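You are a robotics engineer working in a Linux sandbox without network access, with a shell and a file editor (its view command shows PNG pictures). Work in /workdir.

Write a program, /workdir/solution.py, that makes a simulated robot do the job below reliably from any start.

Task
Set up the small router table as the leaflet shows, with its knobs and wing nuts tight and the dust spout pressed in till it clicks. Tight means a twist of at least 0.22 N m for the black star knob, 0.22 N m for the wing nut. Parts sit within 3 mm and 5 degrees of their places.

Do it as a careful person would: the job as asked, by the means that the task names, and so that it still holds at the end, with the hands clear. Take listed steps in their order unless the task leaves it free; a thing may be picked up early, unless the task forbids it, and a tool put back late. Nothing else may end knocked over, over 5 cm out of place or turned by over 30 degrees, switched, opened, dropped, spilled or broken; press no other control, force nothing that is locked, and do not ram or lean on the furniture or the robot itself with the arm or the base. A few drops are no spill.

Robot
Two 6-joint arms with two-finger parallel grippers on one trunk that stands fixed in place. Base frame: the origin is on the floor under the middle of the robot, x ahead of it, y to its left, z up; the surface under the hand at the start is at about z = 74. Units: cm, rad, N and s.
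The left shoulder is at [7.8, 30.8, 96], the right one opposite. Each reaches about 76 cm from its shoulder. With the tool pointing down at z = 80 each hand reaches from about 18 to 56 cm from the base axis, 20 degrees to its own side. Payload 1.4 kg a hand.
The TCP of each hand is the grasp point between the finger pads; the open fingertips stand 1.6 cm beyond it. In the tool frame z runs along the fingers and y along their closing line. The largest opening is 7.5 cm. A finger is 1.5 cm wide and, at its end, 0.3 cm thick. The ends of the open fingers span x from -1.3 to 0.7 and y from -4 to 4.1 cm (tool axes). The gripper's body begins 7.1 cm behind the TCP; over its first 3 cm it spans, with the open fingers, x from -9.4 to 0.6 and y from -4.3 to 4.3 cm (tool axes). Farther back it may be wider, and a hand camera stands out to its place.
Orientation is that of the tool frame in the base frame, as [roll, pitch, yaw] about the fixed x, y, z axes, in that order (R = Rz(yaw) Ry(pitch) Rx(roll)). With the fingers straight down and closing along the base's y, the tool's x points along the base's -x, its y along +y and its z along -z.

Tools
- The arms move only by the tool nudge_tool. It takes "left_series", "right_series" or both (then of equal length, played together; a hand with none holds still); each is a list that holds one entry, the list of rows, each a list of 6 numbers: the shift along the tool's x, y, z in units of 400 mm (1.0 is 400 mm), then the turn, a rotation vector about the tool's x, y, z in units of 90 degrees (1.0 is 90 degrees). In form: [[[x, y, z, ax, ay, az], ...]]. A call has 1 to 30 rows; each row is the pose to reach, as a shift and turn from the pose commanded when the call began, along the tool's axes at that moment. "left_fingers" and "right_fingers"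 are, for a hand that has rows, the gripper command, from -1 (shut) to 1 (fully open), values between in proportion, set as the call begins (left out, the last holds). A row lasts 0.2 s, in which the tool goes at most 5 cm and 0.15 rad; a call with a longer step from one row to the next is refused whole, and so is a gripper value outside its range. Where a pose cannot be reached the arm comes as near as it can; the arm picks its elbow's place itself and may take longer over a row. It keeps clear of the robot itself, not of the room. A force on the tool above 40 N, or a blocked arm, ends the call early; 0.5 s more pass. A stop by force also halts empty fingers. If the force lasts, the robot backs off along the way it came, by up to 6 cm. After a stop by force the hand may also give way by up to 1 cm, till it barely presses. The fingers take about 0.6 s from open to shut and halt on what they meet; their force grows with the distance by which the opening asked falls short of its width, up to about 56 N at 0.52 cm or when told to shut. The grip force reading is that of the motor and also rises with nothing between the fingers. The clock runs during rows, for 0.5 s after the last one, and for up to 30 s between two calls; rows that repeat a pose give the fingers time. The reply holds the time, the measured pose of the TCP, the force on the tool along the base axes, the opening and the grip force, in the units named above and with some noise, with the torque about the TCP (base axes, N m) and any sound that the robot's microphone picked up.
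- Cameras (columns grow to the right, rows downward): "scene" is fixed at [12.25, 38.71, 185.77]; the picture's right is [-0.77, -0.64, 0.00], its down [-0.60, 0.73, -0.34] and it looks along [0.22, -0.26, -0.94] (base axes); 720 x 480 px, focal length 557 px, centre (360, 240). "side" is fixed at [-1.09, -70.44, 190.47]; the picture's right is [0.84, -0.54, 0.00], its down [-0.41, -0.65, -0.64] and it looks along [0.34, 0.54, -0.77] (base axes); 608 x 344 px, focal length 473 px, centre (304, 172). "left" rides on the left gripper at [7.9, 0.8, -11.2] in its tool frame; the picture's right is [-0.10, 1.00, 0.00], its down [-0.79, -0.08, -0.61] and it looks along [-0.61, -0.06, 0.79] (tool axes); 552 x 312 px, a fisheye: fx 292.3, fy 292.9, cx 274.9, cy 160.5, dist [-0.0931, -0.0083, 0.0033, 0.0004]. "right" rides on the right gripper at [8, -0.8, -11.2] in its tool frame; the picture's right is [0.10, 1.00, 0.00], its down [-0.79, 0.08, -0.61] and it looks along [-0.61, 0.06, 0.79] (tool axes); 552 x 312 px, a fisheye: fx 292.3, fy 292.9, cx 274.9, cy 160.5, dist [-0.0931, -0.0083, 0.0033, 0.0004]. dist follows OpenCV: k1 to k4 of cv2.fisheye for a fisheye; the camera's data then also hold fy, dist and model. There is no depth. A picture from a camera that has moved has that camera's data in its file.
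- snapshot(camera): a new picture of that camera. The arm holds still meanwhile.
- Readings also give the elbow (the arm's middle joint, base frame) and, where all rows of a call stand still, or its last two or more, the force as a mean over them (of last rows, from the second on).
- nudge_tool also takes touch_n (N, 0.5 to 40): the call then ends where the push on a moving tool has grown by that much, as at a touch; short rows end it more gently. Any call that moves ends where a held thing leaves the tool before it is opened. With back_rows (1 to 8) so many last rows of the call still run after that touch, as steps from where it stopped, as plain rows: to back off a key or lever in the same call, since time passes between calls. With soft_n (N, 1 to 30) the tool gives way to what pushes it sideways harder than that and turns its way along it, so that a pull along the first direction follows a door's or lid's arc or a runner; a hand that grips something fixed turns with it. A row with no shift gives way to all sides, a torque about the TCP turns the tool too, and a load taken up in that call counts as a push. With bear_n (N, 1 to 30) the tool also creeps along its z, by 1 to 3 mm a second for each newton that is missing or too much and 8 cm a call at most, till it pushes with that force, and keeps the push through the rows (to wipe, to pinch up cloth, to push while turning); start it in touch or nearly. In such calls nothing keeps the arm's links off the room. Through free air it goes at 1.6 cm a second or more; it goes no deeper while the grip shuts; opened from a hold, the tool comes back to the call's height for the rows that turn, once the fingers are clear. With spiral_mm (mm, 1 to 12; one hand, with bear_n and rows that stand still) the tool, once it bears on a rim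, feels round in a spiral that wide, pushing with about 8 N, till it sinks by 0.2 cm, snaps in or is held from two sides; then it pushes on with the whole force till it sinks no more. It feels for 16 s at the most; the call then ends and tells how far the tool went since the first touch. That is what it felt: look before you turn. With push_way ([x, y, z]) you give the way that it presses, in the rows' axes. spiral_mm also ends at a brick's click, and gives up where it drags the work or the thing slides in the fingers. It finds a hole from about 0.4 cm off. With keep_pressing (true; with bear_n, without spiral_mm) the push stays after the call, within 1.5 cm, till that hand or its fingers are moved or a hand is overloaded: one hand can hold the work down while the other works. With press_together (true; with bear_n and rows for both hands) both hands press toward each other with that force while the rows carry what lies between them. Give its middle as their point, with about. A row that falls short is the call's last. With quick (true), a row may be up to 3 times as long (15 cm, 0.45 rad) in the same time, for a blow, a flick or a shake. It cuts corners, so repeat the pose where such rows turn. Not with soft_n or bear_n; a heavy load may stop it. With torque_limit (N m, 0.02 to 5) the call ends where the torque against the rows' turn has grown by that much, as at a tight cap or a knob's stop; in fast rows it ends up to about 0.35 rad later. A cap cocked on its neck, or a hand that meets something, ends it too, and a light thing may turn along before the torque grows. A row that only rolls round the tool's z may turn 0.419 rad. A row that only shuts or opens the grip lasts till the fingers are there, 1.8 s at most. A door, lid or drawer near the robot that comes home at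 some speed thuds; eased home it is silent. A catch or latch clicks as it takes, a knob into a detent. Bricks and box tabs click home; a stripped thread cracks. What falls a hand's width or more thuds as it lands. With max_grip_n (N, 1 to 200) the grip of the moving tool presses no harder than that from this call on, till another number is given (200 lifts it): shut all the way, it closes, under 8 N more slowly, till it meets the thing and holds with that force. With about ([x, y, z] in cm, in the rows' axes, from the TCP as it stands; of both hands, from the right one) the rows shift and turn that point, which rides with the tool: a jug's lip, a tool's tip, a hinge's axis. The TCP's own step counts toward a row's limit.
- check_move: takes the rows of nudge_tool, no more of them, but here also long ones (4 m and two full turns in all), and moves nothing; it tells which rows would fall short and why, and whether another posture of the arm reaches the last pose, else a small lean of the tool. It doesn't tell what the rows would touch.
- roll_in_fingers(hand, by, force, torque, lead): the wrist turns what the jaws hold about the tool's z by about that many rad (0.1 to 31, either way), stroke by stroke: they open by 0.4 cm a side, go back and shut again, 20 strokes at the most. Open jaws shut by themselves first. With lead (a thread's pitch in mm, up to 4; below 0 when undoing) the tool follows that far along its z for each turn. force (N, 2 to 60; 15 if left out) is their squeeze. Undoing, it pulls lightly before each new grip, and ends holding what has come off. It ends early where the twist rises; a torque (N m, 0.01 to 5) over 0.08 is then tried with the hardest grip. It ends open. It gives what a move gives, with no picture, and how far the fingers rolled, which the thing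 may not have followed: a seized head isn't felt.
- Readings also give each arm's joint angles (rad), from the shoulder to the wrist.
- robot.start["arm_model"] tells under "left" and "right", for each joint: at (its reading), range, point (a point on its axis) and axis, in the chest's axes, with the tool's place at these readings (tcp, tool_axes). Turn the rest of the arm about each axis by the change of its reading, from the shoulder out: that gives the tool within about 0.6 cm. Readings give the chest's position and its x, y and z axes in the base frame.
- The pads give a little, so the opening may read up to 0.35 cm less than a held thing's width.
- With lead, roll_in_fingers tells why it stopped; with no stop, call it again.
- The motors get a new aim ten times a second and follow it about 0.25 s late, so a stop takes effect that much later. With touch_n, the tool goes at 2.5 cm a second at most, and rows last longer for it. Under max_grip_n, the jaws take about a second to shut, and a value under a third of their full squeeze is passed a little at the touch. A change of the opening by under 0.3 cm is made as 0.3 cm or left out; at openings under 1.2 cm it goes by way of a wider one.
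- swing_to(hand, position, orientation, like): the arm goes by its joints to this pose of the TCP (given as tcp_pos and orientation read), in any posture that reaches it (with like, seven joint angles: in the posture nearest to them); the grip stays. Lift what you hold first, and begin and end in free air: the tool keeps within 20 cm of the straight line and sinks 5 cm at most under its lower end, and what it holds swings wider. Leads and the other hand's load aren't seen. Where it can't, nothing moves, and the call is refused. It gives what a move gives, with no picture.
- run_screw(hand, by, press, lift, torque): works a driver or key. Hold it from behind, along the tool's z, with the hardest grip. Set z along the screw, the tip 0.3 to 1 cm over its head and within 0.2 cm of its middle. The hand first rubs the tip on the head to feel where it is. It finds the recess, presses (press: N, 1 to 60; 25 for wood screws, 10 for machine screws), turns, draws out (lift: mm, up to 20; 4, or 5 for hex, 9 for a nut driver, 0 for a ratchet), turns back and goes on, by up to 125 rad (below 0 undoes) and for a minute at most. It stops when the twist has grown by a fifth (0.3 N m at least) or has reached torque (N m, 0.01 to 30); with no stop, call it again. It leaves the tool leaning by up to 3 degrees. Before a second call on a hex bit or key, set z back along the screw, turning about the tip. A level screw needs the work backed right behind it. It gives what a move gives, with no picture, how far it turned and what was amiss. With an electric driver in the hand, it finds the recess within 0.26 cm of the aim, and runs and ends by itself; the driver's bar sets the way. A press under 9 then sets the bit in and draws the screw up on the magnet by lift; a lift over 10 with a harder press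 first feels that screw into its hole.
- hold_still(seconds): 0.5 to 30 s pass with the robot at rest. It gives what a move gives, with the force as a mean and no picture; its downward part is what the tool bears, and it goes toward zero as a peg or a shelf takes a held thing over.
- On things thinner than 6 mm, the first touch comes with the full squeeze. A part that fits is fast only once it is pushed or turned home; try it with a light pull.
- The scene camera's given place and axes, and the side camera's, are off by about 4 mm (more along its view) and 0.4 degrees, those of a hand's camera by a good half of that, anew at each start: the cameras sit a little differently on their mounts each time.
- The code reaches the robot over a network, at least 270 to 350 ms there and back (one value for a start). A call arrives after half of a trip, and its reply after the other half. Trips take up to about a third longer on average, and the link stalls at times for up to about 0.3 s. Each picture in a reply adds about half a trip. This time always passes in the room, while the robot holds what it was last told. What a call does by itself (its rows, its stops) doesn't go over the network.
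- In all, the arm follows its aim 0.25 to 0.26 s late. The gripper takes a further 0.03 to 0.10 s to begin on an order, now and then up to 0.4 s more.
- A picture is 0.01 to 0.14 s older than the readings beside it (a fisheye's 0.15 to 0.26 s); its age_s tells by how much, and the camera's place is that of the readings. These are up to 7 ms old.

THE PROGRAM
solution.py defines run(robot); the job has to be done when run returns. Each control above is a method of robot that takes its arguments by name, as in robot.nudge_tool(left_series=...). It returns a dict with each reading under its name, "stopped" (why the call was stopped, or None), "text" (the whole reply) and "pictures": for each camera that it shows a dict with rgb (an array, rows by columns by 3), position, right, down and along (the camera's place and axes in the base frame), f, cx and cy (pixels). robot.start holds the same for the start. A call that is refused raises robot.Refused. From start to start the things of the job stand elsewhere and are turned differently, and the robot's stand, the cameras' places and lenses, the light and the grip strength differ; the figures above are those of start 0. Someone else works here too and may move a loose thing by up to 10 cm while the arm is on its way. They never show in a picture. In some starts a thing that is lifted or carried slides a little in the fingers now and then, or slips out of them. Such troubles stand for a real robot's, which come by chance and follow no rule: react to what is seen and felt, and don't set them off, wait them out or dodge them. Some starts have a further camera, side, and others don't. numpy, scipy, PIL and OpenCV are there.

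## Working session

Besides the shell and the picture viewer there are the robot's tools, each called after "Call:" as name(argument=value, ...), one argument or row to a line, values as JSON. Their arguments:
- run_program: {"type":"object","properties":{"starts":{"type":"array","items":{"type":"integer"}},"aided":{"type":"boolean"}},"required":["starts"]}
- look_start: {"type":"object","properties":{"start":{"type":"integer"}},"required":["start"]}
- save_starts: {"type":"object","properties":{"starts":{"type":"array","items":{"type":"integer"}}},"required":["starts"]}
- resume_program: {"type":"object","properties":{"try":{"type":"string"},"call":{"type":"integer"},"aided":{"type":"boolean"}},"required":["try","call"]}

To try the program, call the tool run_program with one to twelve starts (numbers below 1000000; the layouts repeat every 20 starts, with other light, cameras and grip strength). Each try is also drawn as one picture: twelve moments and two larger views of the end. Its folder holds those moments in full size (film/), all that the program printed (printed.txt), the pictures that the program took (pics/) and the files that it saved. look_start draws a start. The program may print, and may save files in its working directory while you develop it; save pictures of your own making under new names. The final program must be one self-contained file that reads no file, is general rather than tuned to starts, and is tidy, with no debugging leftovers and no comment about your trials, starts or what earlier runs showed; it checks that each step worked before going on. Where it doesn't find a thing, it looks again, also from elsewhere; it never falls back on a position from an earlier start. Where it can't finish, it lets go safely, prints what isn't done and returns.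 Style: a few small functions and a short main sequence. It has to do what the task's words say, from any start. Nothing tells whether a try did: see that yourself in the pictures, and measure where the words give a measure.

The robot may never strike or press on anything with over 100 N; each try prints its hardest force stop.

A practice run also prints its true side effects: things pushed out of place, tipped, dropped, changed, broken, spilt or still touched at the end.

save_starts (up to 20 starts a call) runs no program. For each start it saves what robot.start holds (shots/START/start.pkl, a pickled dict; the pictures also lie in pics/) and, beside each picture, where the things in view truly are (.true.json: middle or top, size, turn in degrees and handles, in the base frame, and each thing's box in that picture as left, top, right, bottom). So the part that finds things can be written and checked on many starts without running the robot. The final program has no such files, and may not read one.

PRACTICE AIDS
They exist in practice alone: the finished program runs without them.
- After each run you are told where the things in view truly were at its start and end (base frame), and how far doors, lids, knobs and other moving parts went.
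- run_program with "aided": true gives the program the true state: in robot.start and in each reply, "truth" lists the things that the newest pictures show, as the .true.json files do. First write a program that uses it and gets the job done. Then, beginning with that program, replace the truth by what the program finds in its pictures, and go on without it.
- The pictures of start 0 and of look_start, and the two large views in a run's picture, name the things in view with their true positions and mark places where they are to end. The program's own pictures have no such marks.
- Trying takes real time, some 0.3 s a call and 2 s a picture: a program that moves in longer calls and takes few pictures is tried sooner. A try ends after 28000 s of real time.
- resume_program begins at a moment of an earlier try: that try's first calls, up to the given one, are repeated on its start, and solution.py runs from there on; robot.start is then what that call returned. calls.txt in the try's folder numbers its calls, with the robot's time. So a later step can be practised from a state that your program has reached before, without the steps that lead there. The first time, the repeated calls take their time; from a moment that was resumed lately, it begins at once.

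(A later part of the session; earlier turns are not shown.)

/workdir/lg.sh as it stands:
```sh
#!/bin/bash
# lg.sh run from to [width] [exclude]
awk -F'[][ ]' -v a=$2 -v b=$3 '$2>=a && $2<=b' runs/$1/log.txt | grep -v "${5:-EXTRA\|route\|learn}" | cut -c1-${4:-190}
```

```bash
cd /workdir; cat src/k_job.py
```

```text
# ---------------------------------------------------------------- fitting the parts

def hover(shop, arm, place, height):
    """Brings the held part so high above its place. Gives the pose of that place, as the hand's camera has it."""
    for _ in range(2):
        view = arm.look()
        table = sight_table(shop, arm, view)
        sight_held(arm, view)
        if table is None:
            raise Trouble('the table is not where it was')
        arm.line(shift(z=height) @ table @ place @ inv(arm.held.T), 1)
    return table @ place


def height_over(arm, seat):
    return (arm.hand() @ arm.held.T)[2, 3] - seat[2, 3]


def touched(arm, rise):
    """Corrects the held part's distance from the camera, as a touch shows it to be so much higher."""
    part, hand = arm.held, arm.hand()
    ray = part.body.middle(hand @ part.T) - arm.camera()[:3, 3]
    part.T, part.gripped = (inv(hand) @ slid(hand @ T, ray, .8 * np.clip(rise, -.3, .3)) for T in (part.T, part.gripped))


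def likeliest(misses):
    """Where a hole most likely is after these misses, from where it was seen; along the hand's x and y."""
    places = plane((-.5, -.4), (.51, .41), 0, .025)[..., :2].reshape(-1, 2)
    chance = (1 + ((places / [.3, .2]) ** 2).sum(1)) ** -3
    for miss in misses:
        chance *= 1 - .55 * np.exp(-((places - miss) ** 2).sum(1) / .1 ** 2)
    return places[chance.argmax()]


def start_on(shop, arm, place):
    """Sets the held part on its studs, its thread or its holes, feeling about if need be. Gives the seat that it found."""
    part, top, misses, drift = arm.held, arm.held.kind.travel, [], np.zeros(3)
    travel(shop, arm, shift(z=top + 1.3) @ shop.table.T @ place @ inv(part.T))
    for n in range(15 if part.name in THREADS else 35):
        if n % 5 == 0:
            arm.line(shift(z=top + .6) @ shop.table.T @ place @ inv(part.T), 1)
            middle = hover(shop, arm, place, top + .5)
        axes = (middle @ inv(part.T))[:2, :2]
        seat = shift(*axes @ likeliest(misses)) @ middle
        arm.line(shift(*(top + .3) * Z - drift) @ seat @ inv(part.T), 1)
        arm.press(shift(*(top - .6) * Z - drift) @ seat @ inv(part.T), -2 * Z * (n > 2), .3)
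        log('peck', part.name, n, between(middle, arm.hand() @ part.T) * [10, 10, 10, 1e3, 1e3, 1e3], rd(arm), tru(shop, part.name, place, True), 'aim', between(middle, seat)[:2] * 10, 'drift', drift[:2] * 10)  #dev
        if part.name not in THREADS and height_over(arm, seat) < top - .35:
            return seat
        misses.append(between(middle, arm.hand() @ part.T)[:2] @ axes)
        drift = (drift + .3 * between(seat, arm.hand() @ part.T)[:3] * [1, 1, 0]).clip(-.25, .25)
        touched(arm, top - height_over(arm, seat))
        if part.name in THREADS and thread_takes(arm, seat):
            return seat
    raise Trouble(f'the {part.name} does not go in')


def twist(arm, seat, start, end):
    """Turns the hand clockwise about a thread's axis; start and end are (angle, height)."""
    angles, heights = np.linspace(start, end, int(abs(end[0] - start[0]) / .12) + 2)[1:].T
    arm.follow(arm.solve(seat @ shift(z=heights) @ turn(Z, -angles) @ inv(arm.held.T)))


def thread_takes(arm, seat):
    """Gives the held part a short turn and a light pull. Tells whether it holds."""
    height = arm.held.kind.travel - .4
    twist(arm, seat, (0, height), (min(.8, 1.9 - arm.q[5]), height))
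    arm.relax()
    arm.held.fast = arm.holds()
    return arm.held.fast


def reach_round(arm, seat, start, end):
    """Opens the fingers, turns them about a thread's axis and grips again."""
    arm.relax()
    arm.grip(5.1)
    twist(arm, seat, start, end)
    arm.grip(0)


def take_hub(arm, seat, height):
    """Changes the grip on a nut from its wings' tips, which slip under a twist, to its hub."""
    quarter, drop = np.copysign(pi / 2, arm.q[5] + .1), at(inv(arm.held.T), TIPS)[:, 2].min() - .3
    reach_round(arm, seat, (0, height), (-quarter, height - drop))
    arm.held.T = arm.held.T @ shift(z=drop) @ turn(Z, -quarter)


def screw_down(arm, seat):
    """Turns the held part clockwise, stroke by stroke, till it is tight."""
    part, (pitch, sweep) = arm.held, THREADS[arm.held.name]
    lead = pitch / (2 * pi)
    seat = seat @ turn(Z, between(seat, arm.hand() @ part.T)[5])
    angle, height, tight = 0, part.kind.travel - lead * part.turned, False
    arm.press(seat @ shift(z=height) @ inv(part.T))
    if part.name == 'nut':
        take_hub(arm, seat, height)
    while not tight:
        if arm.q[5] > sweep / 2 - .17:
            reach_round(arm, seat, (angle, height), (angle - sweep, height))
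            angle -= sweep
        if height < -.25 or arm.width < .6:
            part.fast, part.turned = (True, part.turned) if height > -.25 else (False, 0)
            raise Trouble(f'the {part.name} does not get tight')
        step = min(sweep / 2 + .03 - arm.q[5], max(height / lead - 6, .3))
        part.turned += step
        twist(arm, seat, (angle, height), (angle + step, height - lead * step))
        angle, height = angle + step, height - lead * step
        tight = arm.reply[arm.name + '_moment'][2] > .38
        log('screw', round(angle, 2), round(height * 10, 2), between(seat @ shift(z=height) @ turn(Z, -angle), arm.hand() @ part.T) * [10, 10, 10, 1e3, 1e3, 1e3], rd(arm))  #dev
    arm.relax()


def regrip(arm):
    """Lets the held part straighten in its seat."""
    arm.relax()
    arm.grip(arm.width + 1)
    arm.grip(0)


def press_home(arm, seat):
    """Presses the held part down, harder and harder, till it sits."""
    for n, force in enumerate((0, 4, 8, 2, 6, 12)):
        if n == 3:
            regrip(arm)
        arm.press(shift(z=-.05) @ seat @ inv(arm.held.T), -force * Z)
        log('press', force, between(seat, arm.hand() @ arm.held.T) * [10, 10, 10, 1e3, 1e3, 1e3], rd(arm))  #dev
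        if norm(between(seat, arm.hand() @ arm.held.T)[:2]) > .7:
            raise Trouble(f'the {arm.held.name} slides off its place')
        if height_over(arm, seat) < .15:
            break
    arm.relax()


def snap_in(arm, seat):
    """Presses the held spout down till it clicks."""
    arm.press(seat @ inv(arm.held.T), -3 * Z)
    for _ in range(4):
        regrip(arm)
        hand = arm.hand()
        for force in (10, 18, 22, 26, 30):
            if not arm.held.clicked:
                arm.press(hand, -force * Z)
                log('press', force, between(hand, arm.hand()) * [10, 10, 10, 1e3, 1e3, 1e3], rd(arm), arm.reply.get('heard'))  #dev
        arm.press(hand)
        if arm.held.clicked:
            return
    raise Trouble('the spout does not click')


def sits(shop, arm, part, place):
    """Tells whether the hand's camera shows the part in its place."""
    view, part.T = arm.look(), shop.table.T @ place
    table = sight_table(shop, arm, view)
    if table is None:
        return False
    seen, share, _ = locate(view, part.body, table @ place, within(.2, .2, .15, .02, .02, .1), ASTRAY, shop.cover(part))
    log('check', part.name, round(share, 2), between(table @ place, seen) * [10, 10, 10, 57, 57, 57], tru(shop, part.name, place))  #dev
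    shot('check', view, part, seen)  #dev
    return share > part.kind.plain and norm(between(table @ place, seen)[:3]) < .35


def check(shop, arm, part, place):
    """Sees whether the part sits in its place, if need be from elsewhere."""
    for _ in range(3):
        if sits(shop, arm, part, place):
            return
        arm.spurned.append(arm.q)
        travel(shop, arm, viewpoint(shop, arm, at(part.T, part.body.edges[::7, :3]), 18), 7.5)
    raise Trouble(f'the {part.name} does not sit in its place')


def left_on(shop, arm, name, place):
    """Looks for a part that was left at this place, on its way home. Gives it, or None."""
    part = next((part for part in shop.named(name) if part.fast), Thing(name, shop.table.T @ place))
    travel(shop, arm, viewpoint(shop, arm, at(shop.table.T @ place, part.body.edges[::7, :3]), 16), 7.5)
    view = arm.look()
    table = sight_table(shop, arm, view)
    if table is None:
        raise Trouble('the table is not where it was')
    poses = [table @ place @ shift(z=height) @ spin for height in np.arange(0, part.kind.travel + .2, .4)
             for spin in part.kind.lying(np.eye(4), .15 if name in THREADS else 7)]
    seen, share, _ = max((refine(view, part.body, T, within(.1, .1, .3, .02, .02, .1), [(shop.table.body, table)]) for T in poses), key=lambda fit: fit[1])
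    log('left on', name, round(share, 2), between(table @ place, seen) * [10, 10, 10, 57, 57, 57], tru(shop, name, place))  #dev
    shot('left', view, part, seen)  #dev
    shop.things = shop.others(part)
    if share > part.kind.plain or part.fast and (part.score > 0 or share > .35):
        part.T = shop.table.T @ inv(table) @ seen
        shop.things = [thing for thing in shop.things if thing.name != name or thing.gaps(part.middle()) > 1] + [part]
        return part


def take_over(shop, arm, part, place):
    """Grips a part that was left on its way home. Gives its seat."""
    choice = grasps(part)
    costs = grasp_costs(arm, part, part.T[None], shop.others(part), choice, .1)[0, 0]
    spin, g = np.unravel_index(costs.argmin(), costs.shape)
    seize(shop, arm, part, part.kind.spins[spin] @ choice[0][g], choice[1][g])
    seat = level(arm.hand() @ part.T, shop.table.T @ place)
    return shift(*(shop.table.T @ place)[:3, 3] - seat[:3, 3]) @ seat


def fit(shop):
    """Does the next step, and makes the part one with the table."""
    (name, place), arm = shop.steps[0], shop.arms[0]
    part = left_on(shop, arm, name, place) if shop.begun else None
    if not part:
        bring_table(shop)
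        place, shop.begun = carry(shop, seek(shop, name), place), True
        freeze(shop, ('held', place))  #dev
    seat = take_over(shop, arm, part, place) if part else start_on(shop, arm, place)
    part = arm.held
    dict(knob=screw_down, nut=screw_down, spout=snap_in).get(name, press_home)(arm, seat)
    release(shop, arm)
    if name in THREADS:
        place = place @ turn(Z, between(shop.table.T @ place, part.T)[5])
    elif not part.clicked:
        check(shop, arm, part, place)
    log('DONE', name, tru(shop, name, place, True))  #dev
    shop.things.remove(part)
    shop.table.body, shop.begun = shop.table.body.joined(part.body, place, name == 'fence'), False


def set_aside(shop, arm):
    """Puts the held part down where there is room; one that does not come off the table stays there."""
    part = arm.held
    part.fast = part.fast or part.name in (*THREADS, 'spout') and arm.holds()
    if part.fast:
        return release(shop, arm)
    arm.line(shift(z=3) @ arm.hand(), 1)
    poses = np.array([part.origin, *stages(shop, part, shop.things)])
    costs = grasp_costs(arm, part, poses, shop.things, (inv(part.T)[None], np.array([arm.width]), np.zeros(1)))[1, ..., 0]
    stage, spin = np.unravel_index(costs.argmin(), costs.shape)
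    T = poses[stage] @ part.kind.spins[spin]
    arm.spurned.append(arm.solve(T @ inv(part.T)))
    put(shop, arm, T)


def lower(shop, arm):
    """Sets the held part down on whatever is under it."""
    points = at(arm.hand() @ arm.held.T, arm.held.body.edges[::5, :3]) - np.arange(0, 40, .2)[:, None, None] * Z
    meets = (np.minimum(gaps_to(shop.things, points), points[..., 2] - BENCH) < 0).any(1)
    arm.press(shift(z=-.2 * meets.argmax()) @ arm.hand(), speed=1)
    release(shop, arm)


def let_go(shop, arm):
    """Empties the hand and draws it back."""
    arm.settle()
    for way in [set_aside] * 4 + [lower] * 2:
        with suppress(Trouble):
            if arm.held and not arm.held.fast:
                arm.grip(0)
                arm.held = arm.held if arm.width > .6 else None
            if arm.held:
                way(shop, arm)
    with suppress(Trouble):
        if not arm.held and (gaps_to(shop.things, arm.hand()[:3, 3]) < 3 or arm.hand()[2, 3] < BENCH + 6):
            back_off(arm, arm.width + 1.5)


def persist(shop, step):
    """Does a step; after any trouble it lets go, looks over the bench and tries again."""
    for arm in shop.arms:
        arm.spurned = []
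    for attempt in range(9):
        shop.stowed = 0
        try:
            if attempt:
                survey(shop)
            return step(shop)
        except Exception as error:
            log('TROUBLE', error if isinstance(error, Trouble) else traceback.format_exc())  #dev
            reason = str(error)
        for arm in shop.arms:
            arm.spurned.append(arm.q)
            let_go(shop, arm)
    raise Trouble(reason)


def get_ready(shop):
    for arm in shop.arms:
        arm.settle()
    survey(shop)
    for arm in shop.arms:
        calibrate(shop, arm)
    take_stock(shop)
    leftmost = max(at(thing.T, thing.body.edges[:, :3])[:, 1].max() for thing in shop.loose() + [shop.table])
    shop.things.append(Thing('stores', shift(0, leftmost + 5, BENCH)))


def run(robot):
    shop = Shop(robot)
    try:
        persist(shop, get_ready)
        while shop.steps:
            freeze(shop, len(STEPS) - len(shop.steps))  #dev
            persist(shop, fit)
            shop.steps.pop(0)
    except Trouble as trouble:
        log('GAVE UP', trouble)  #dev
        print(f'Stopped, as {trouble}. Not done:', ', '.join(name for name, _ in shop.steps))
    for arm in shop.arms:
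        with suppress(Trouble):
            park(shop, arm)
```

```bash
cd /workdir; ./lg.sh 039_start99 30 170 230 | head -120
```

```text
[30 96]    follow right 12 miss [ 0.18 -1.26  2.79  3.77  5.77 -5.68]
[31 96] table right share 0.87 sd [0.27 0.57 0.48 3.75 4.48 2.65]
[32 100]    follow right 8 miss [ 0.8  -0.26  1.15  2.99 -1.32 -3.38]
[33 100] table right share 0.9 sd [0.28 0.41 0.54 4.   5.44 2.94]
[33 100] STATE 0
[33 100] plan fence [65.44 56.33] 24 cost 10.5 left first 4.7 to [50.02 30.33] 2.6 lean 41.0 41.0
[33 100] examine fence [65.44 56.33 76.4 ]
[35 114]    follow right 43 miss [ 0.47  0.54 -0.04  2.74  3.37  5.12]
[37 124]    follow left 26 miss [-0.82  1.2   0.96 -0.3   6.39  0.88]
[38 124]    noted fence [65.49 56.57 76.59] 0.73 [0.75 0.96] [2.85 5.65 1.9 ] tilt 0.5/0 yaw 176.4/177.0
[38 124] plan fence [65.49 56.57] 24 cost 10.8 left first 4.9 to [50.02 30.33] 2.6 lean 42.0 41.0
[39 135]    follow left 21 miss [-1.67 -3.06 -1.52 -6.68  7.42 -3.82]
[40 135] part fence share 0.92 moved [-2.46  1.61  0.69  0.37  0.12  0.08] truth [0.45 7.1  2.6 ] tilt 0.7/0 yaw 176.5/177.0
[41 138]    follow left 3 miss [-0.42  1.11  2.37 -0.16 -4.04  6.59]
[42 138] part fence share 0.91 moved [ 1.7  -1.26 -0.11  0.74 -0.31 -0.18] truth [1.41 5.38 1.2 ] tilt 0.8/0 yaw 176.3/177.0
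[43 141]    follow left 7 miss [ 0.62  1.6   0.68  3.27 -8.07  8.42]
[44 142] grip fence 1.39 F [-7.8, -5.0, 1.4] M [0.12, -0.15, -0.12] w 1.39 lag [ -8.  31. -20.  25. -17.  -8.]
[45 144]    follow left 4 miss [ -6.03  -3.33 -10.83  -8.35  31.31  -4.28]
[46 144] held fence share 0.85 moved [-0.47 -0.53 -0.29 -0.1  -0.33  0.14] truth [0.14 5.9  1.65] tilt 1.5/2 yaw 176.3/176.0 w 1.39
[48 155]    follow left 39 miss [ -5.22  -3.35  -5.66 -26.34  26.39   4.1 ]
[49 155] held fence share 0.84 moved [ 4.77  0.09  1.78 -0.06  3.9  -0.13] truth [-0.3   2.29 -1.19] tilt 5.7/5 yaw -92.7/-93.0 w 1.39
[50 158]    follow left 4 miss [ -2.7   -1.57  -3.19 -18.63  16.62   5.76]
[51 160]    follow left 4 miss [-2.91 -0.83  1.07 -4.66 11.19  0.16]
[53 163]    follow left 6 miss [ -0.05  -0.6   -0.22  -0.94  31.2  -35.81]
[53 163] plan fence [49.68 30.23] 24 cost 1.8 left first 0.0 to goal 0.3 lean 15.0 15.0
[55 172]    follow left 29 miss [ 2.64 -1.65  1.09 -1.78 -7.22 -3.11]
[56 172] part fence share 0.85 moved [1.56 2.16 0.15 0.2  0.01 0.44] truth [1.39 4.41 0.15] tilt 0.2/0 yaw -92.7/-93.0
[57 175]    follow left 3 miss [ 0.41  0.31 -0.52  2.16  1.46  4.15]
[58 175] part fence share 0.82 moved [-0.67  0.58 -0.26  0.28  0.15 -0.01] truth [ 0.78  4.87 -0.11] tilt 0.3/0 yaw -92.7/-93.0
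[59 178]    follow left 5 miss [ 1.1  -0.75  2.04 -0.94 -5.39  2.12]
[60 179] grip fence 5.99 F [-0.4, -0.1, 4.4] M [0.11, 0.23, 0.1] w 5.99 lag [  0.  27.  15. -22.  19.  13.]
[61 181]    follow left 4 miss [-1.77 -0.01 -1.97  0.66  8.35 -1.75]
[62 181] held fence share 0.89 moved [-0.24 -0.41  0.23  0.02  0.06  0.16] truth [1.5  4.28 0.31] tilt 0.5/1 yaw -92.9/-93.0 w 5.99
[62 181] STATE held
[63 184] STOP {'stopped': 'stopped in row 6 (left hand): the held thing left the tool; the commanded pose is now the measured one', 'stopped in row 6 (left hand)': 'the held thing left the tool; the commanded pose is now the measu
[64 185] TROUBLE the left arm was stopped
[68 195]    follow left 23 miss [-0.86  0.26  1.54  8.72 -0.04  4.45]
[69 195] table seen scene 0.78 [-0.01  0.    0.1  -0.   -0.    0.  ]
[69 195]    noted riser [33.16 33.87 74.6 ] 0.84 [0.84 1.  ] [1.62 3.75 0.  ] tilt 0.0/0 yaw 103.6/104.0
[69 195]    noted featherboard [40.47 59.89 74.61] 0.81 [0.88 0.88] [2.66 3.86 0.06] tilt 0.1/0 yaw -109.8/-109.0
[69 195]    noted block [ 54.76 -21.33  76.39] 0.8 [0.84 0.94] [-0.36  3.74 -0.06] tilt 0.1/0 yaw 52.5/53.0
[69 195]    noted rack [57.89 -7.93 74.6 ] 0.8 [0.9  0.83] None
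[69 195]    noted washer [ 32.41 -23.3   74.4 ] 0.77 [0.86 0.85] [ 0.09  4.97 -0.04] tilt 0.1/0 yaw 10.0/42.0
[69 195]    noted washer [73.73 -9.48 74.39] 0.77 [0.85 0.85] [-0.73  3.25 -0.07] tilt 0.0/0 yaw 0.0/7.0
[69 195]    noted nut [66.27 -9.25 74.52] 0.74 [0.82 0.87] [ 0.64  2.67 -1.91] tilt 114.0/90 yaw -170.2/-168.0
[69 195]    noted nut [35.49  4.65 74.62] 0.7 [0.76 0.89] [-0.02  4.59 -0.83] tilt 90.1/90 yaw 151.1/157.0
[69 195]    noted spout [50.5  71.78 75.92] 0.67 [0.77 0.82] [2.98 3.84 0.24] tilt 94.3/94 yaw 28.4/-153.0
[69 195]    noted knob [40.55 -1.64 75.18] 0.67 [0.78 0.8 ] [0.55 3.59 0.05] tilt 0.1/0 yaw 0.8/1.0
[69 195]    noted knob [ 49.3  -10.64  75.17] 0.63 [0.75 0.76] [-0.02  3.62  0.02] tilt 0.1/0 yaw -1.4/176.0
[70 195] table seen side 0.77 [-0.04 -0.07  0.09 -0.   -0.   -0.  ]
[70 195]    noted fence [89.22 85.25 76.37] 0.27 [0.65 0.17] [378.24 550.5  -95.32] tilt 0.2/17 yaw 89.7/-96.0
[72 212]    follow left 28 miss [  2.75  18.18  21.12  46.27 -24.1   35.69]
[73 212] table left share 0.43 sd [0.75 1.06 0.86 5.24 5.99 5.65]
[73 212] TROUBLE the table is not where it was
[77 224]    follow left 27 miss [ 0.18 -0.43  1.3   2.84 -4.02 -3.94]
[78 224] table seen scene 0.77 [-0.01  0.    0.1  -0.   -0.    0.  ]
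[78 224]    noted riser [33.16 33.88 74.6 ] 0.84 [0.84 1.  ] [1.62 3.78 0.01] tilt 0.0/0 yaw 103.6/104.0
[78 224]    noted block [ 54.77 -21.33  76.39] 0.82 [0.84 0.96] [-0.28  3.65 -0.05] tilt 0.1/0 yaw 52.5/53.0
[78 224]    noted featherboard [40.46 59.89 74.61] 0.79 [0.88 0.86] [2.65 3.89 0.06] tilt 0.1/0 yaw -109.7/-109.0
[78 224]    noted rack [57.88 -7.93 74.6 ] 0.79 [0.9  0.82] None
[78 224]    noted washer [73.73 -9.47 74.39] 0.77 [0.86 0.85] [-0.74  3.28 -0.08] tilt 0.0/0 yaw 0.0/7.0
[78 224]    noted washer [ 32.41 -23.3   74.4 ] 0.76 [0.86 0.83] [ 0.1   4.99 -0.03] tilt 0.1/0 yaw 10.0/42.0
[78 224]    noted nut [66.27 -9.25 74.52] 0.73 [0.8  0.87] [ 0.67  2.66 -1.91] tilt 114.0/90 yaw -170.1/-168.0
[78 224]    noted nut [35.49  4.65 74.62] 0.7 [0.76 0.89] [-0.    4.61 -0.83] tilt 90.1/90 yaw 151.1/157.0
[78 224]    noted spout [50.5  71.79 75.92] 0.67 [0.78 0.81] [2.98 3.88 0.24] tilt 94.3/94 yaw 28.5/-153.0
[78 224]    noted knob [40.49 -1.63 75.17] 0.67 [0.78 0.8 ] [-0.08  3.69  0.02] tilt 0.0/0 yaw 1.5/1.0
[78 224]    noted knob [ 49.32 -10.64  75.17] 0.66 [0.78 0.78] [0.16 3.57 0.03] tilt 0.1/0 yaw -1.4/176.0
[79 224] table seen side 0.77 [-0.04 -0.07  0.09 -0.   -0.   -0.  ]
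[81 243]    follow left 31 miss [ 2.07  0.08  0.82  5.45 -6.76  2.29]
[82 243] table left share 0.6 sd [0.43 0.39 0.46 4.49 6.01 4.59]
[82 243] left on fence 0.12 [ 0.2   0.05  8.63  0.02 -0.06  0.01] TRUE [-35.43  43.75  13.  ] tilt 17 yaw -3.0
[82 243] plan fence NONE [89.22 85.25 76.37] take [inf inf] goal 1.8500278782652284 24
[82 243] haul [ 3.5  -7.68  1.4 ] [-6.  0.  0.] cost 1.8 far [0. 0. 0. 0. 0. 0. 0. 0. 0. 0. 0. 0.] yaw -3.0 edge 1.3 ['riser']
[82 243] examine riser [33.16 33.88 74.6 ]
[84 254]    follow left 27 miss [ 0.15 -1.43 -1.35 -3.64  0.75  2.18]
[85 254]    noted riser [33.05 33.81 74.71] 0.88 [0.88 1.  ] [0.54 3.15 1.09] tilt 0.2/0 yaw 103.9/104.0
[85 254] plan riser [33.05 33.81] 52 cost 1.5 left first 0.0 to [47.5 54. ] 0.0 lean 10.0 10.0
[86 260]    follow left 17 miss [ 0.18  1.05 -0.3   4.93 -0.92 -0.43]
[87 260] part riser share 0.92 moved [ 0.89 -0.69 -0.   -0.1  -0.03 -0.16] truth [1.43 2.47 1.09] tilt 0.3/0 yaw 103.7/104.0
[88 263]    follow left 3 miss [-0.48 -0.71  0.42 -0.65  0.74 -1.34]
[89 263] part riser share 0.96 moved [-0.27  0.35 -0.03 -0.24 -0.02  0.32] truth [1.21 2.87 0.95] tilt 0.2/0 yaw 104.0/104.0
[90 266]    follow left 5 miss [ 0.51 -0.21  0.56 -0.16 -3.67 -0.51]
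[91 267] grip riser 3.53 F [0.8, -0.9, 5.0] M [-0.05, 0.11, 0.0] w 3.53 lag [  8.  21.  10. -18.  -1.  11.]
[92 269]    follow left 5 miss [ 2.47  0.66  1.21  0.84 -2.41  6.02]
[93 269] held riser share 0.9 moved [-0.23 -0.42  0.16  0.01  0.21  0.08] truth [1.36 2.41 0.79] tilt 0.5/0 yaw 104.2/105.0 w 3.53
[94 277]    follow left 28 miss [  7.43   3.28   5.97  17.1  -23.18   3.35]
[95 277] held riser share 0.83 moved [ 2.78  0.03 -1.16 -0.03 18.91 -0.11] truth [0.62 4.63 1.16] tilt 18.1/18 yaw 89.9/90.0 w 3.53
[96 281]    follow left 11 miss [  0.04  -0.44   8.36 -19.9   -4.9   -2.85]
[97 283]    follow left 6 miss [ -0.25  -0.2   15.42 -20.7   -5.89  -2.95]
[99 287]    follow left 6 miss [-1.84  4.19 -0.84 16.62  5.93 11.55]
[99 287] examine riser [47.49 53.95 74.6 ]
[100 291]    follow left 12 miss [ 1.34 -0.22  0.81 -2.56 -3.86  3.23]
[101 291]    noted riser [47.4  54.17 74.72] 0.8 [0.81 0.99] [1.02 5.73 1.19] tilt 0.2/0 yaw 90.0/90.0
[101 291] plan fence NONE [89.22 85.25 76.37] take [inf inf] goal 1.8634027627488534 8
[101 291] haul [ 3.5  -7.68  1.4 ] [-6.  0.  0.] cost 1.8 far [0. 0. 0. 0. 0. 0. 0. 0. 0. 0. 0. 0.] yaw -3.0 edge 1.3 []
[103 306]    follow left 34 miss [ 1.14 -0.63 -0.87 -5.42 -0.8  -0.97]
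[104 306] table left share 0.75 sd [0.49 0.31 0.8  5.56 4.3  3.98]
[105 309]    follow left 7 miss [ 0.17 -1.19 -0.62  1.43 -1.23 -0.95]
[106 311] stud 0.52
[107 315]    follow left 12 miss [  2.74   3.68  -1.3   17.67 -12.     9.46]
[107 315] hauled [  2.74   3.68  -1.3   17.67 -12.     9.46] F [12.4, 0.9, -0.4] M [0.13, 0.41, 0.03] w 0.5 lag [-17. -24.  42. 153.  67. -32.]
[108 316]    follow left 1 miss [  2.7   -0.87   0.26  -2.22 -10.81   1.1 ]
[110 320]    follow left 5 miss [  1.01   0.42   1.36   3.21 -10.18  -2.87]
[112 330]    follow left 25 miss [-0.65  0.78 -0.12  5.9  -0.51  1.99]
[113 330] table left share 0.62 sd [0.31 0.34 0.76 5.56 6.49 3.06]
[113 330] plan fence NONE [89.22 85.25 76.37] take [inf inf] goal 0.600840195026545 13
[113 330] haul [-11.     7.15   1.3 ] [-3.   5.2  0. ] cost 1.7 far [0. 0. 0. 0. 0. 0. 0. 0. 0. 0. 0. 0.] yaw 10.0 edge 0.9 []
[114 336]    follow left 16 miss [ 0.67 -1.85  0.69 -3.29 -2.41  1.62]
[115 336] table left share 0.56 sd [0.51 0.42 0.75 6.49 5.75 4.32]
[115 336] TROUBLE the table is not where it was
[119 348]    follow left 29 miss [-0.88 -0.7  -0.5  -2.76  3.82  1.67]
[120 348] table seen scene 0.77 [ 0.02  0.01  0.08  0.    0.   -0.  ]
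[120 348]    noted riser [47.57 54.02 74.6 ] 0.82 [0.88 0.9 ] [2.73 4.2  0.04] tilt 0.1/0 yaw 89.8/90.0
[120 348]    noted block [ 54.77 -21.33  76.39] 0.81 [0.84 0.95] [-0.32  3.65 -0.06] tilt 0.2/0 yaw 52.4/53.0
[120 348]    noted rack [57.89 -7.94 74.6 ] 0.81 [0.91 0.85] None
[120 348]    noted featherboard [40.47 59.89 74.61] 0.81 [0.88 0.88] [2.67 3.87 0.06] tilt 0.1/0 yaw -109.8/-109.0
[120 348]    noted washer [73.72 -9.47 74.4 ] 0.77 [0.86 0.85] [-0.84  3.33 -0.02] tilt 0.0/0 yaw 10.0/7.0
[120 348]    noted washer [ 32.41 -23.3   74.4 ] 0.77 [0.86 0.85] [ 0.09  4.97 -0.04] tilt 0.1/0 yaw 10.0/42.0
[120 348]    noted nut [66.27 -9.25 74.52] 0.73 [0.81 0.86] [ 0.68  2.64 -1.91] tilt 114.0/90 yaw -170.1/-168.0
[120 348]    noted nut [35.49  4.65 74.62] 0.71 [0.76 0.89] [ 0.02  4.62 -0.83] tilt 90.0/90 yaw 151.3/157.0
```

```bash
cd /workdir; cat src/i_see.py
```

```text
# ---------------------------------------------------------------- keeping track of the things

SURE, FAIR = .45, .4  # the scores of a thing that was seen clearly, and of one that is most likely true


def note(shop, view, area, below=2):
    """Replaces the parts in an area that the view should show, if their score is below this, by those it does show."""
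    shot('note', view, shop.things[0], None)  #dev
    for thing in shop.named('table', 'leaflet'):
        view.blank(thing.body, thing.T)
    former = [part for part in shop.loose() if not part.on_top() and part.score < below * (
        inside(area, part.middle()) > 0 and view.shows(at(part.T, part.body.edges[:, :3])).mean() > .8)]
    shop.things = shop.others(*former)
    for part in shop.loose():
        view.blank(part.body, part.T)
    names = [name for name, _ in shop.steps] + ['rack'] if below > SURE else shop.lacking()
    hints = former if view.k else []
    found = [thing for thing in find(view, names, area, hints=hints) if thing.score > SURE - .1 * any(thing.name == hint.name for hint in hints)]
    for _ in range(2):
        for thing in found:
            if thing.name != 'rack' or not shop.named('rack'):
                shop.things.append(thing)
            view.blank(thing.body, thing.T)
            log('   noted', thing.name, thing.middle(), round(thing.score, 2), np.array(thing.dev), off(thing.name, thing.T))  #dev
        found = find(view, shop.lacking(), area)
    for part in former:
        if part.name in shop.lacking() and shop.table.gaps(part.middle(), 7) < 3 and gaps_to(shop.named(part.name), part.middle()) > 2:
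            shop.lost[part.name] = part.middle()


def place_table(shop, view, camera):
    """Finds the table in a fixed camera's view; the first time, the view is set right by it."""
    poses = [level(seen.T, shift(z=TOP)) for seen in find(view, ['table'], shop.bench) if seen.score > SURE]
    if poses and not shop.table:
        shop.table = Thing('table', poses[0])
        shop.things.append(shop.table)
    if shop.table:
        table, trust = shop.table, within(2, 2, .6, .007, .007, .1)
        poses = [table.T] + [T @ turn(Z, pi * (T[:3, 0] @ table.T[:3, 0] < 0)) for T in poses]
        seen, share, _ = max((locate(view, table.body, T, trust, trust) for T in poses), key=lambda fit: fit[1])
        log('table seen', camera, round(share, 2), between(table.T, seen))  #dev
        if share > .5 and camera not in shop.cameras:
            view.T = shop.cameras[camera] = table.T @ inv(seen) @ view.T
        elif share > .5 and camera == 'scene' and norm(between(seen, table.T) * [1, 1, 0, 0, 0, 15]) > .7:
            table.T = level(seen, table.T)


def survey(shop):
    """Looks over the bench with the fixed cameras."""
    for arm in shop.arms:
        park(shop, arm)
    for camera, below in (('scene', 2), ('side', SURE)):
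        if camera in shop.robot.start['pictures']:
            view = View(shop.robot.snapshot(camera=camera)['pictures'][camera])
            view.T = shop.cameras.get(camera, view.T)
            shop.bench = bench_outline(view) if shop.bench is None else shop.bench
            place_table(shop, view, camera)
            if camera in shop.cameras:
                view.blank(shop.table.body, shop.table.T)
                for leaflet in find(view, ['leaflet'], shop.bench):
                    if leaflet.score > SURE and (camera == 'scene' or not shop.named('leaflet')):
                        shop.things = shop.others(*shop.named('leaflet')) + [leaflet]
                note(shop, view, work_area(shop), below)
    if not shop.named('leaflet'):
        raise Trouble('the router table and its leaflet are not to be seen')


def work_area(shop):
    """The part of the bench that belongs to this job."""
    near = oblong(0, 100, *(shop.table.T[1, 3] + [-70, 58]))
    return cv2.intersectConvexConvex(shop.bench.astype('f4'), near.astype('f4'))[1][:, 0]


def sight_table(shop, arm, view, doubt=.1):
    """Places the table in the view, and learns from it; it may have moved by doubt. Gives its pose, or None."""
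    table, spread = shop.table, np.array([doubt, doubt, .01, 0, 0, doubt / 12])
    loosely = inv(2 * arm.doubt(table.T) + inv(within(*np.hypot(1.5 * spread, [.3] * 3 + [.01] * 3))))
    seen, share, trust = locate(view, table.body, table.T, loosely, loosely, shop.cover(table))
    log('table', arm.name, 'share', round(share, 2), 'sd', np.diag(inv(trust)) ** .5 * [10, 10, 10, 1e3, 1e3, 1e3])  #dev
    shot('table', view, table, seen)  #dev
    if share > .6:
        seen = arm.learn(view, seen, trust, table.T, spread)
        table.T = level(seen, table.T) if doubt else table.T
        return seen


def look_at_table(shop, arm, doubt, posture=(0, 0)):
    middle = shop.table.T[:3, 3]
    travel(shop, arm, viewpoint(shop, arm, middle + unit(arm.foot[:3, 3] - middle) * [[4, 4, 0]], 22, posture), 7.5)
    return sight_table(shop, arm, arm.look(), doubt) is not None


def calibrate(shop, arm):
    """Learns the arm's errors from looking at the table in several postures."""
    postures = (0, 0), (1.2, 0), (1.2, .5), (0, .55), (-1.2, .5), (-1.2, 0)
    if sum(look_at_table(shop, arm, 0, posture) for posture in postures) < 2:
        raise Trouble(f'the {arm.name} camera does not find the table')


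def look_at(shop, points, radius, distance):
    point = points.mean(0)
    arm = shop.nearest(point)
    travel(shop, arm, viewpoint(shop, arm, points, distance), 7.5)
    note(shop, arm.look(), cv2.intersectConvexConvex(work_area(shop), ring(radius, *point[:2]).astype('f4'))[1][:, 0])
    return arm


def search_top(shop, name):
    """Looks for a part that has fallen on the router table's top. Gives it, or None."""
    arm, table = shop.arms[0], shop.table
    for x in (-8, 8):
        travel(shop, arm, viewpoint(shop, arm, at(table.T, np.c_[ring(9, x), np.zeros(20)]), 22), 7.5)
        view = arm.look()
        sight_table(shop, arm, view)
        view.blank(table.without(lambda corners: corners[:, 2].min() < -8).body, table.T)
        shot('top', view, shop.things[0], None)  #dev
        for part in find(view, [name], at(table.T, table.body.corners[0])[:, :2], TOP):
            log('   on top', part.name, part.middle(), round(part.score, 2), np.array(part.dev), off(part.name, part.T))  #dev
            if part.score > SURE:
                shop.things.append(part)
                return part


def examine(shop, part):
    """Looks at a part from close by. Gives it as it is seen now, or None."""
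    if part.on_top():
        return part if part.score > 0 else shop.things.remove(part) or search_top(shop, part.name)
    point, size = part.middle(), part.body.size()
    log('examine', part.name, point)  #dev
    part.score = -1
    arm = look_at(shop, point + 1.2 * (at(part.T, part.body.edges[::7, :3]) - point), 8 + size / 4, 16 + size / 3)
    near = [thing for thing in shop.named(part.name) if norm(thing.middle() - point) < 11]
    if not near:
        arm.spurned.append(arm.q)
    return min(near, key=lambda thing: norm(thing.middle() - point), default=None)


def spots(shop):
    """Places from over which the hands' cameras see the whole bench."""
    area = work_area(shop)
    points = plane(area.min(0) + 7, area.max(0), BENCH + 1, 13).reshape(-1, 3)
    points = points[(gaps_to(shop.named('table', 'leaflet'), points) > -4) & (inside(area, points) > 0)]
    return [point for point in points if shop.nearest(point).distance(point) < 78]


def look_over(shop, point):
    log('sweep', point, shop.lacking(FAIR))  #dev
    with suppress(Trouble):
        look_at(shop, np.c_[ring(6, *point[:2]), np.full(20, point[2])], 15, 25)


def take_stock(shop):
    """Takes a closer look at doubtful parts, and goes over the bench while one is lacking."""
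    for part in shop.loose():
        if 0 < part.score < FAIR and part in shop.things:
            with suppress(Trouble):
                examine(shop, part)
    for point in spots(shop):
        if set(shop.lacking()) - {'rack'}:
            look_over(shop, point)


def uncover(shop, part):
    """Examines a part; if it does not show well, what lies on it is moved away."""
    seen = examine(shop, part)
    over = [other for other in shop.loose() if other is not seen and other.gaps(part.middle()) < 2]
    if over and not (seen and seen.score > SURE):
        stow(shop, over[0], [Thing(part.name, shift(x, y) @ part.T) for x, y in ring(4, n=6)])
        seen = examine(shop, part)
    return seen


def seek(shop, name):
    """A part of this kind, seen from close by. If there is none where it was, it is looked for farther and farther."""
    doubtful = []
    for search, *where in [(bool,), (survey,), (search_top, name), *((look_over, point) for point in spots(shop))]:
        search(shop, *where)
        for part in sorted(shop.named(name), key=lambda part: (part.score < FAIR, shop.arms[0].distance(part.middle()))):
            score, seen = part.score, uncover(shop, part)
            if seen and max(score, seen.score) > FAIR:
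                return seen
            if seen:
                doubtful.append(seen)
                shop.things = shop.others(seen)
    if not doubtful:
        hidden = at(inv(shop.table.T), shop.lost.get(name, shop.table.middle())).clip([-12, -7, -8], [12, 7, -8])
        bring_table(shop, Thing(name, shop.table.T @ shift(*hidden)))  # it may lie under the table
        raise Trouble(f'no {name} is to be found')
    shop.things.append(max(doubtful, key=lambda part: part.score))
    return shop.things[-1]


def sight_part(shop, arm, part):
    """Places a lying part more exactly, from where the hand is."""
    view = arm.look()
    seen, share, trust = locate(view, part.body, part.T, within(.35, .35, .15, .015, .015, .06), ASTRAY, shop.cover(part))
    log('part', part.name, 'share', round(share, 2), 'moved', between(part.T, seen) * [10, 10, 10, 57, 57, 57], 'truth', off(part.name, seen))  #dev
    shot('part', view, part, seen)  #dev
    if share < part.kind.share:
        part.score = -1
        raise Trouble(f'the {part.name} is not where it was')
    rest = min((level(seen, rest) for rest in part.kind.rests), key=lambda T: norm(between(T, seen)[3:]))
    seen = arm.learn(view, seen, trust, part.body.resting(rest), [9, 9, 99 if part.on_top() else .15, .05, .05, 9])
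    rest = level(seen, rest)
    part.T = shift(*part.body.middle(seen) - part.body.middle(rest)) @ rest if norm(between(rest, seen)[3:]) < .2 else seen


def sight_held(arm, view):
    """Places the held part in the hand, where it may have slid."""
    part, hand = arm.held, arm.hand()
    axes = np.kron(np.eye(2), hand[:3, :3].T)
    axes[:3, 3:] = -hand[:3, :3].T @ np.cross(np.eye(3), (hand @ part.T)[:3, 3] - at(hand, Z)).T  # it turns about the pads
    firm, loose = (axes.T @ within(*spread) @ axes for spread in ((.15, .1, .12, .012, .03, .012), (.5, .1, .4, .015, .2, .015)))
    seen, share, _ = locate(view, part.body, hand @ part.T, firm, loose, prior=hand @ part.gripped)
    log('held', part.name, 'share', round(share, 2), 'moved', between(part.T, inv(hand) @ seen) * [10, 10, 10, 57, 57, 57], 'truth', off(part.name, seen), 'w', arm.width)  #dev
    shot('held', view, part, seen)  #dev
    if share < part.kind.share or arm.width < .6:
        raise Trouble(f'the {part.name} is not in the hand as it should be')
    part.T = inv(hand) @ seen
    if norm(between(part.T, part.gripped) * [1, 1, 1, 3, 3, 3]) > .35:
        part.gripped = part.T
```

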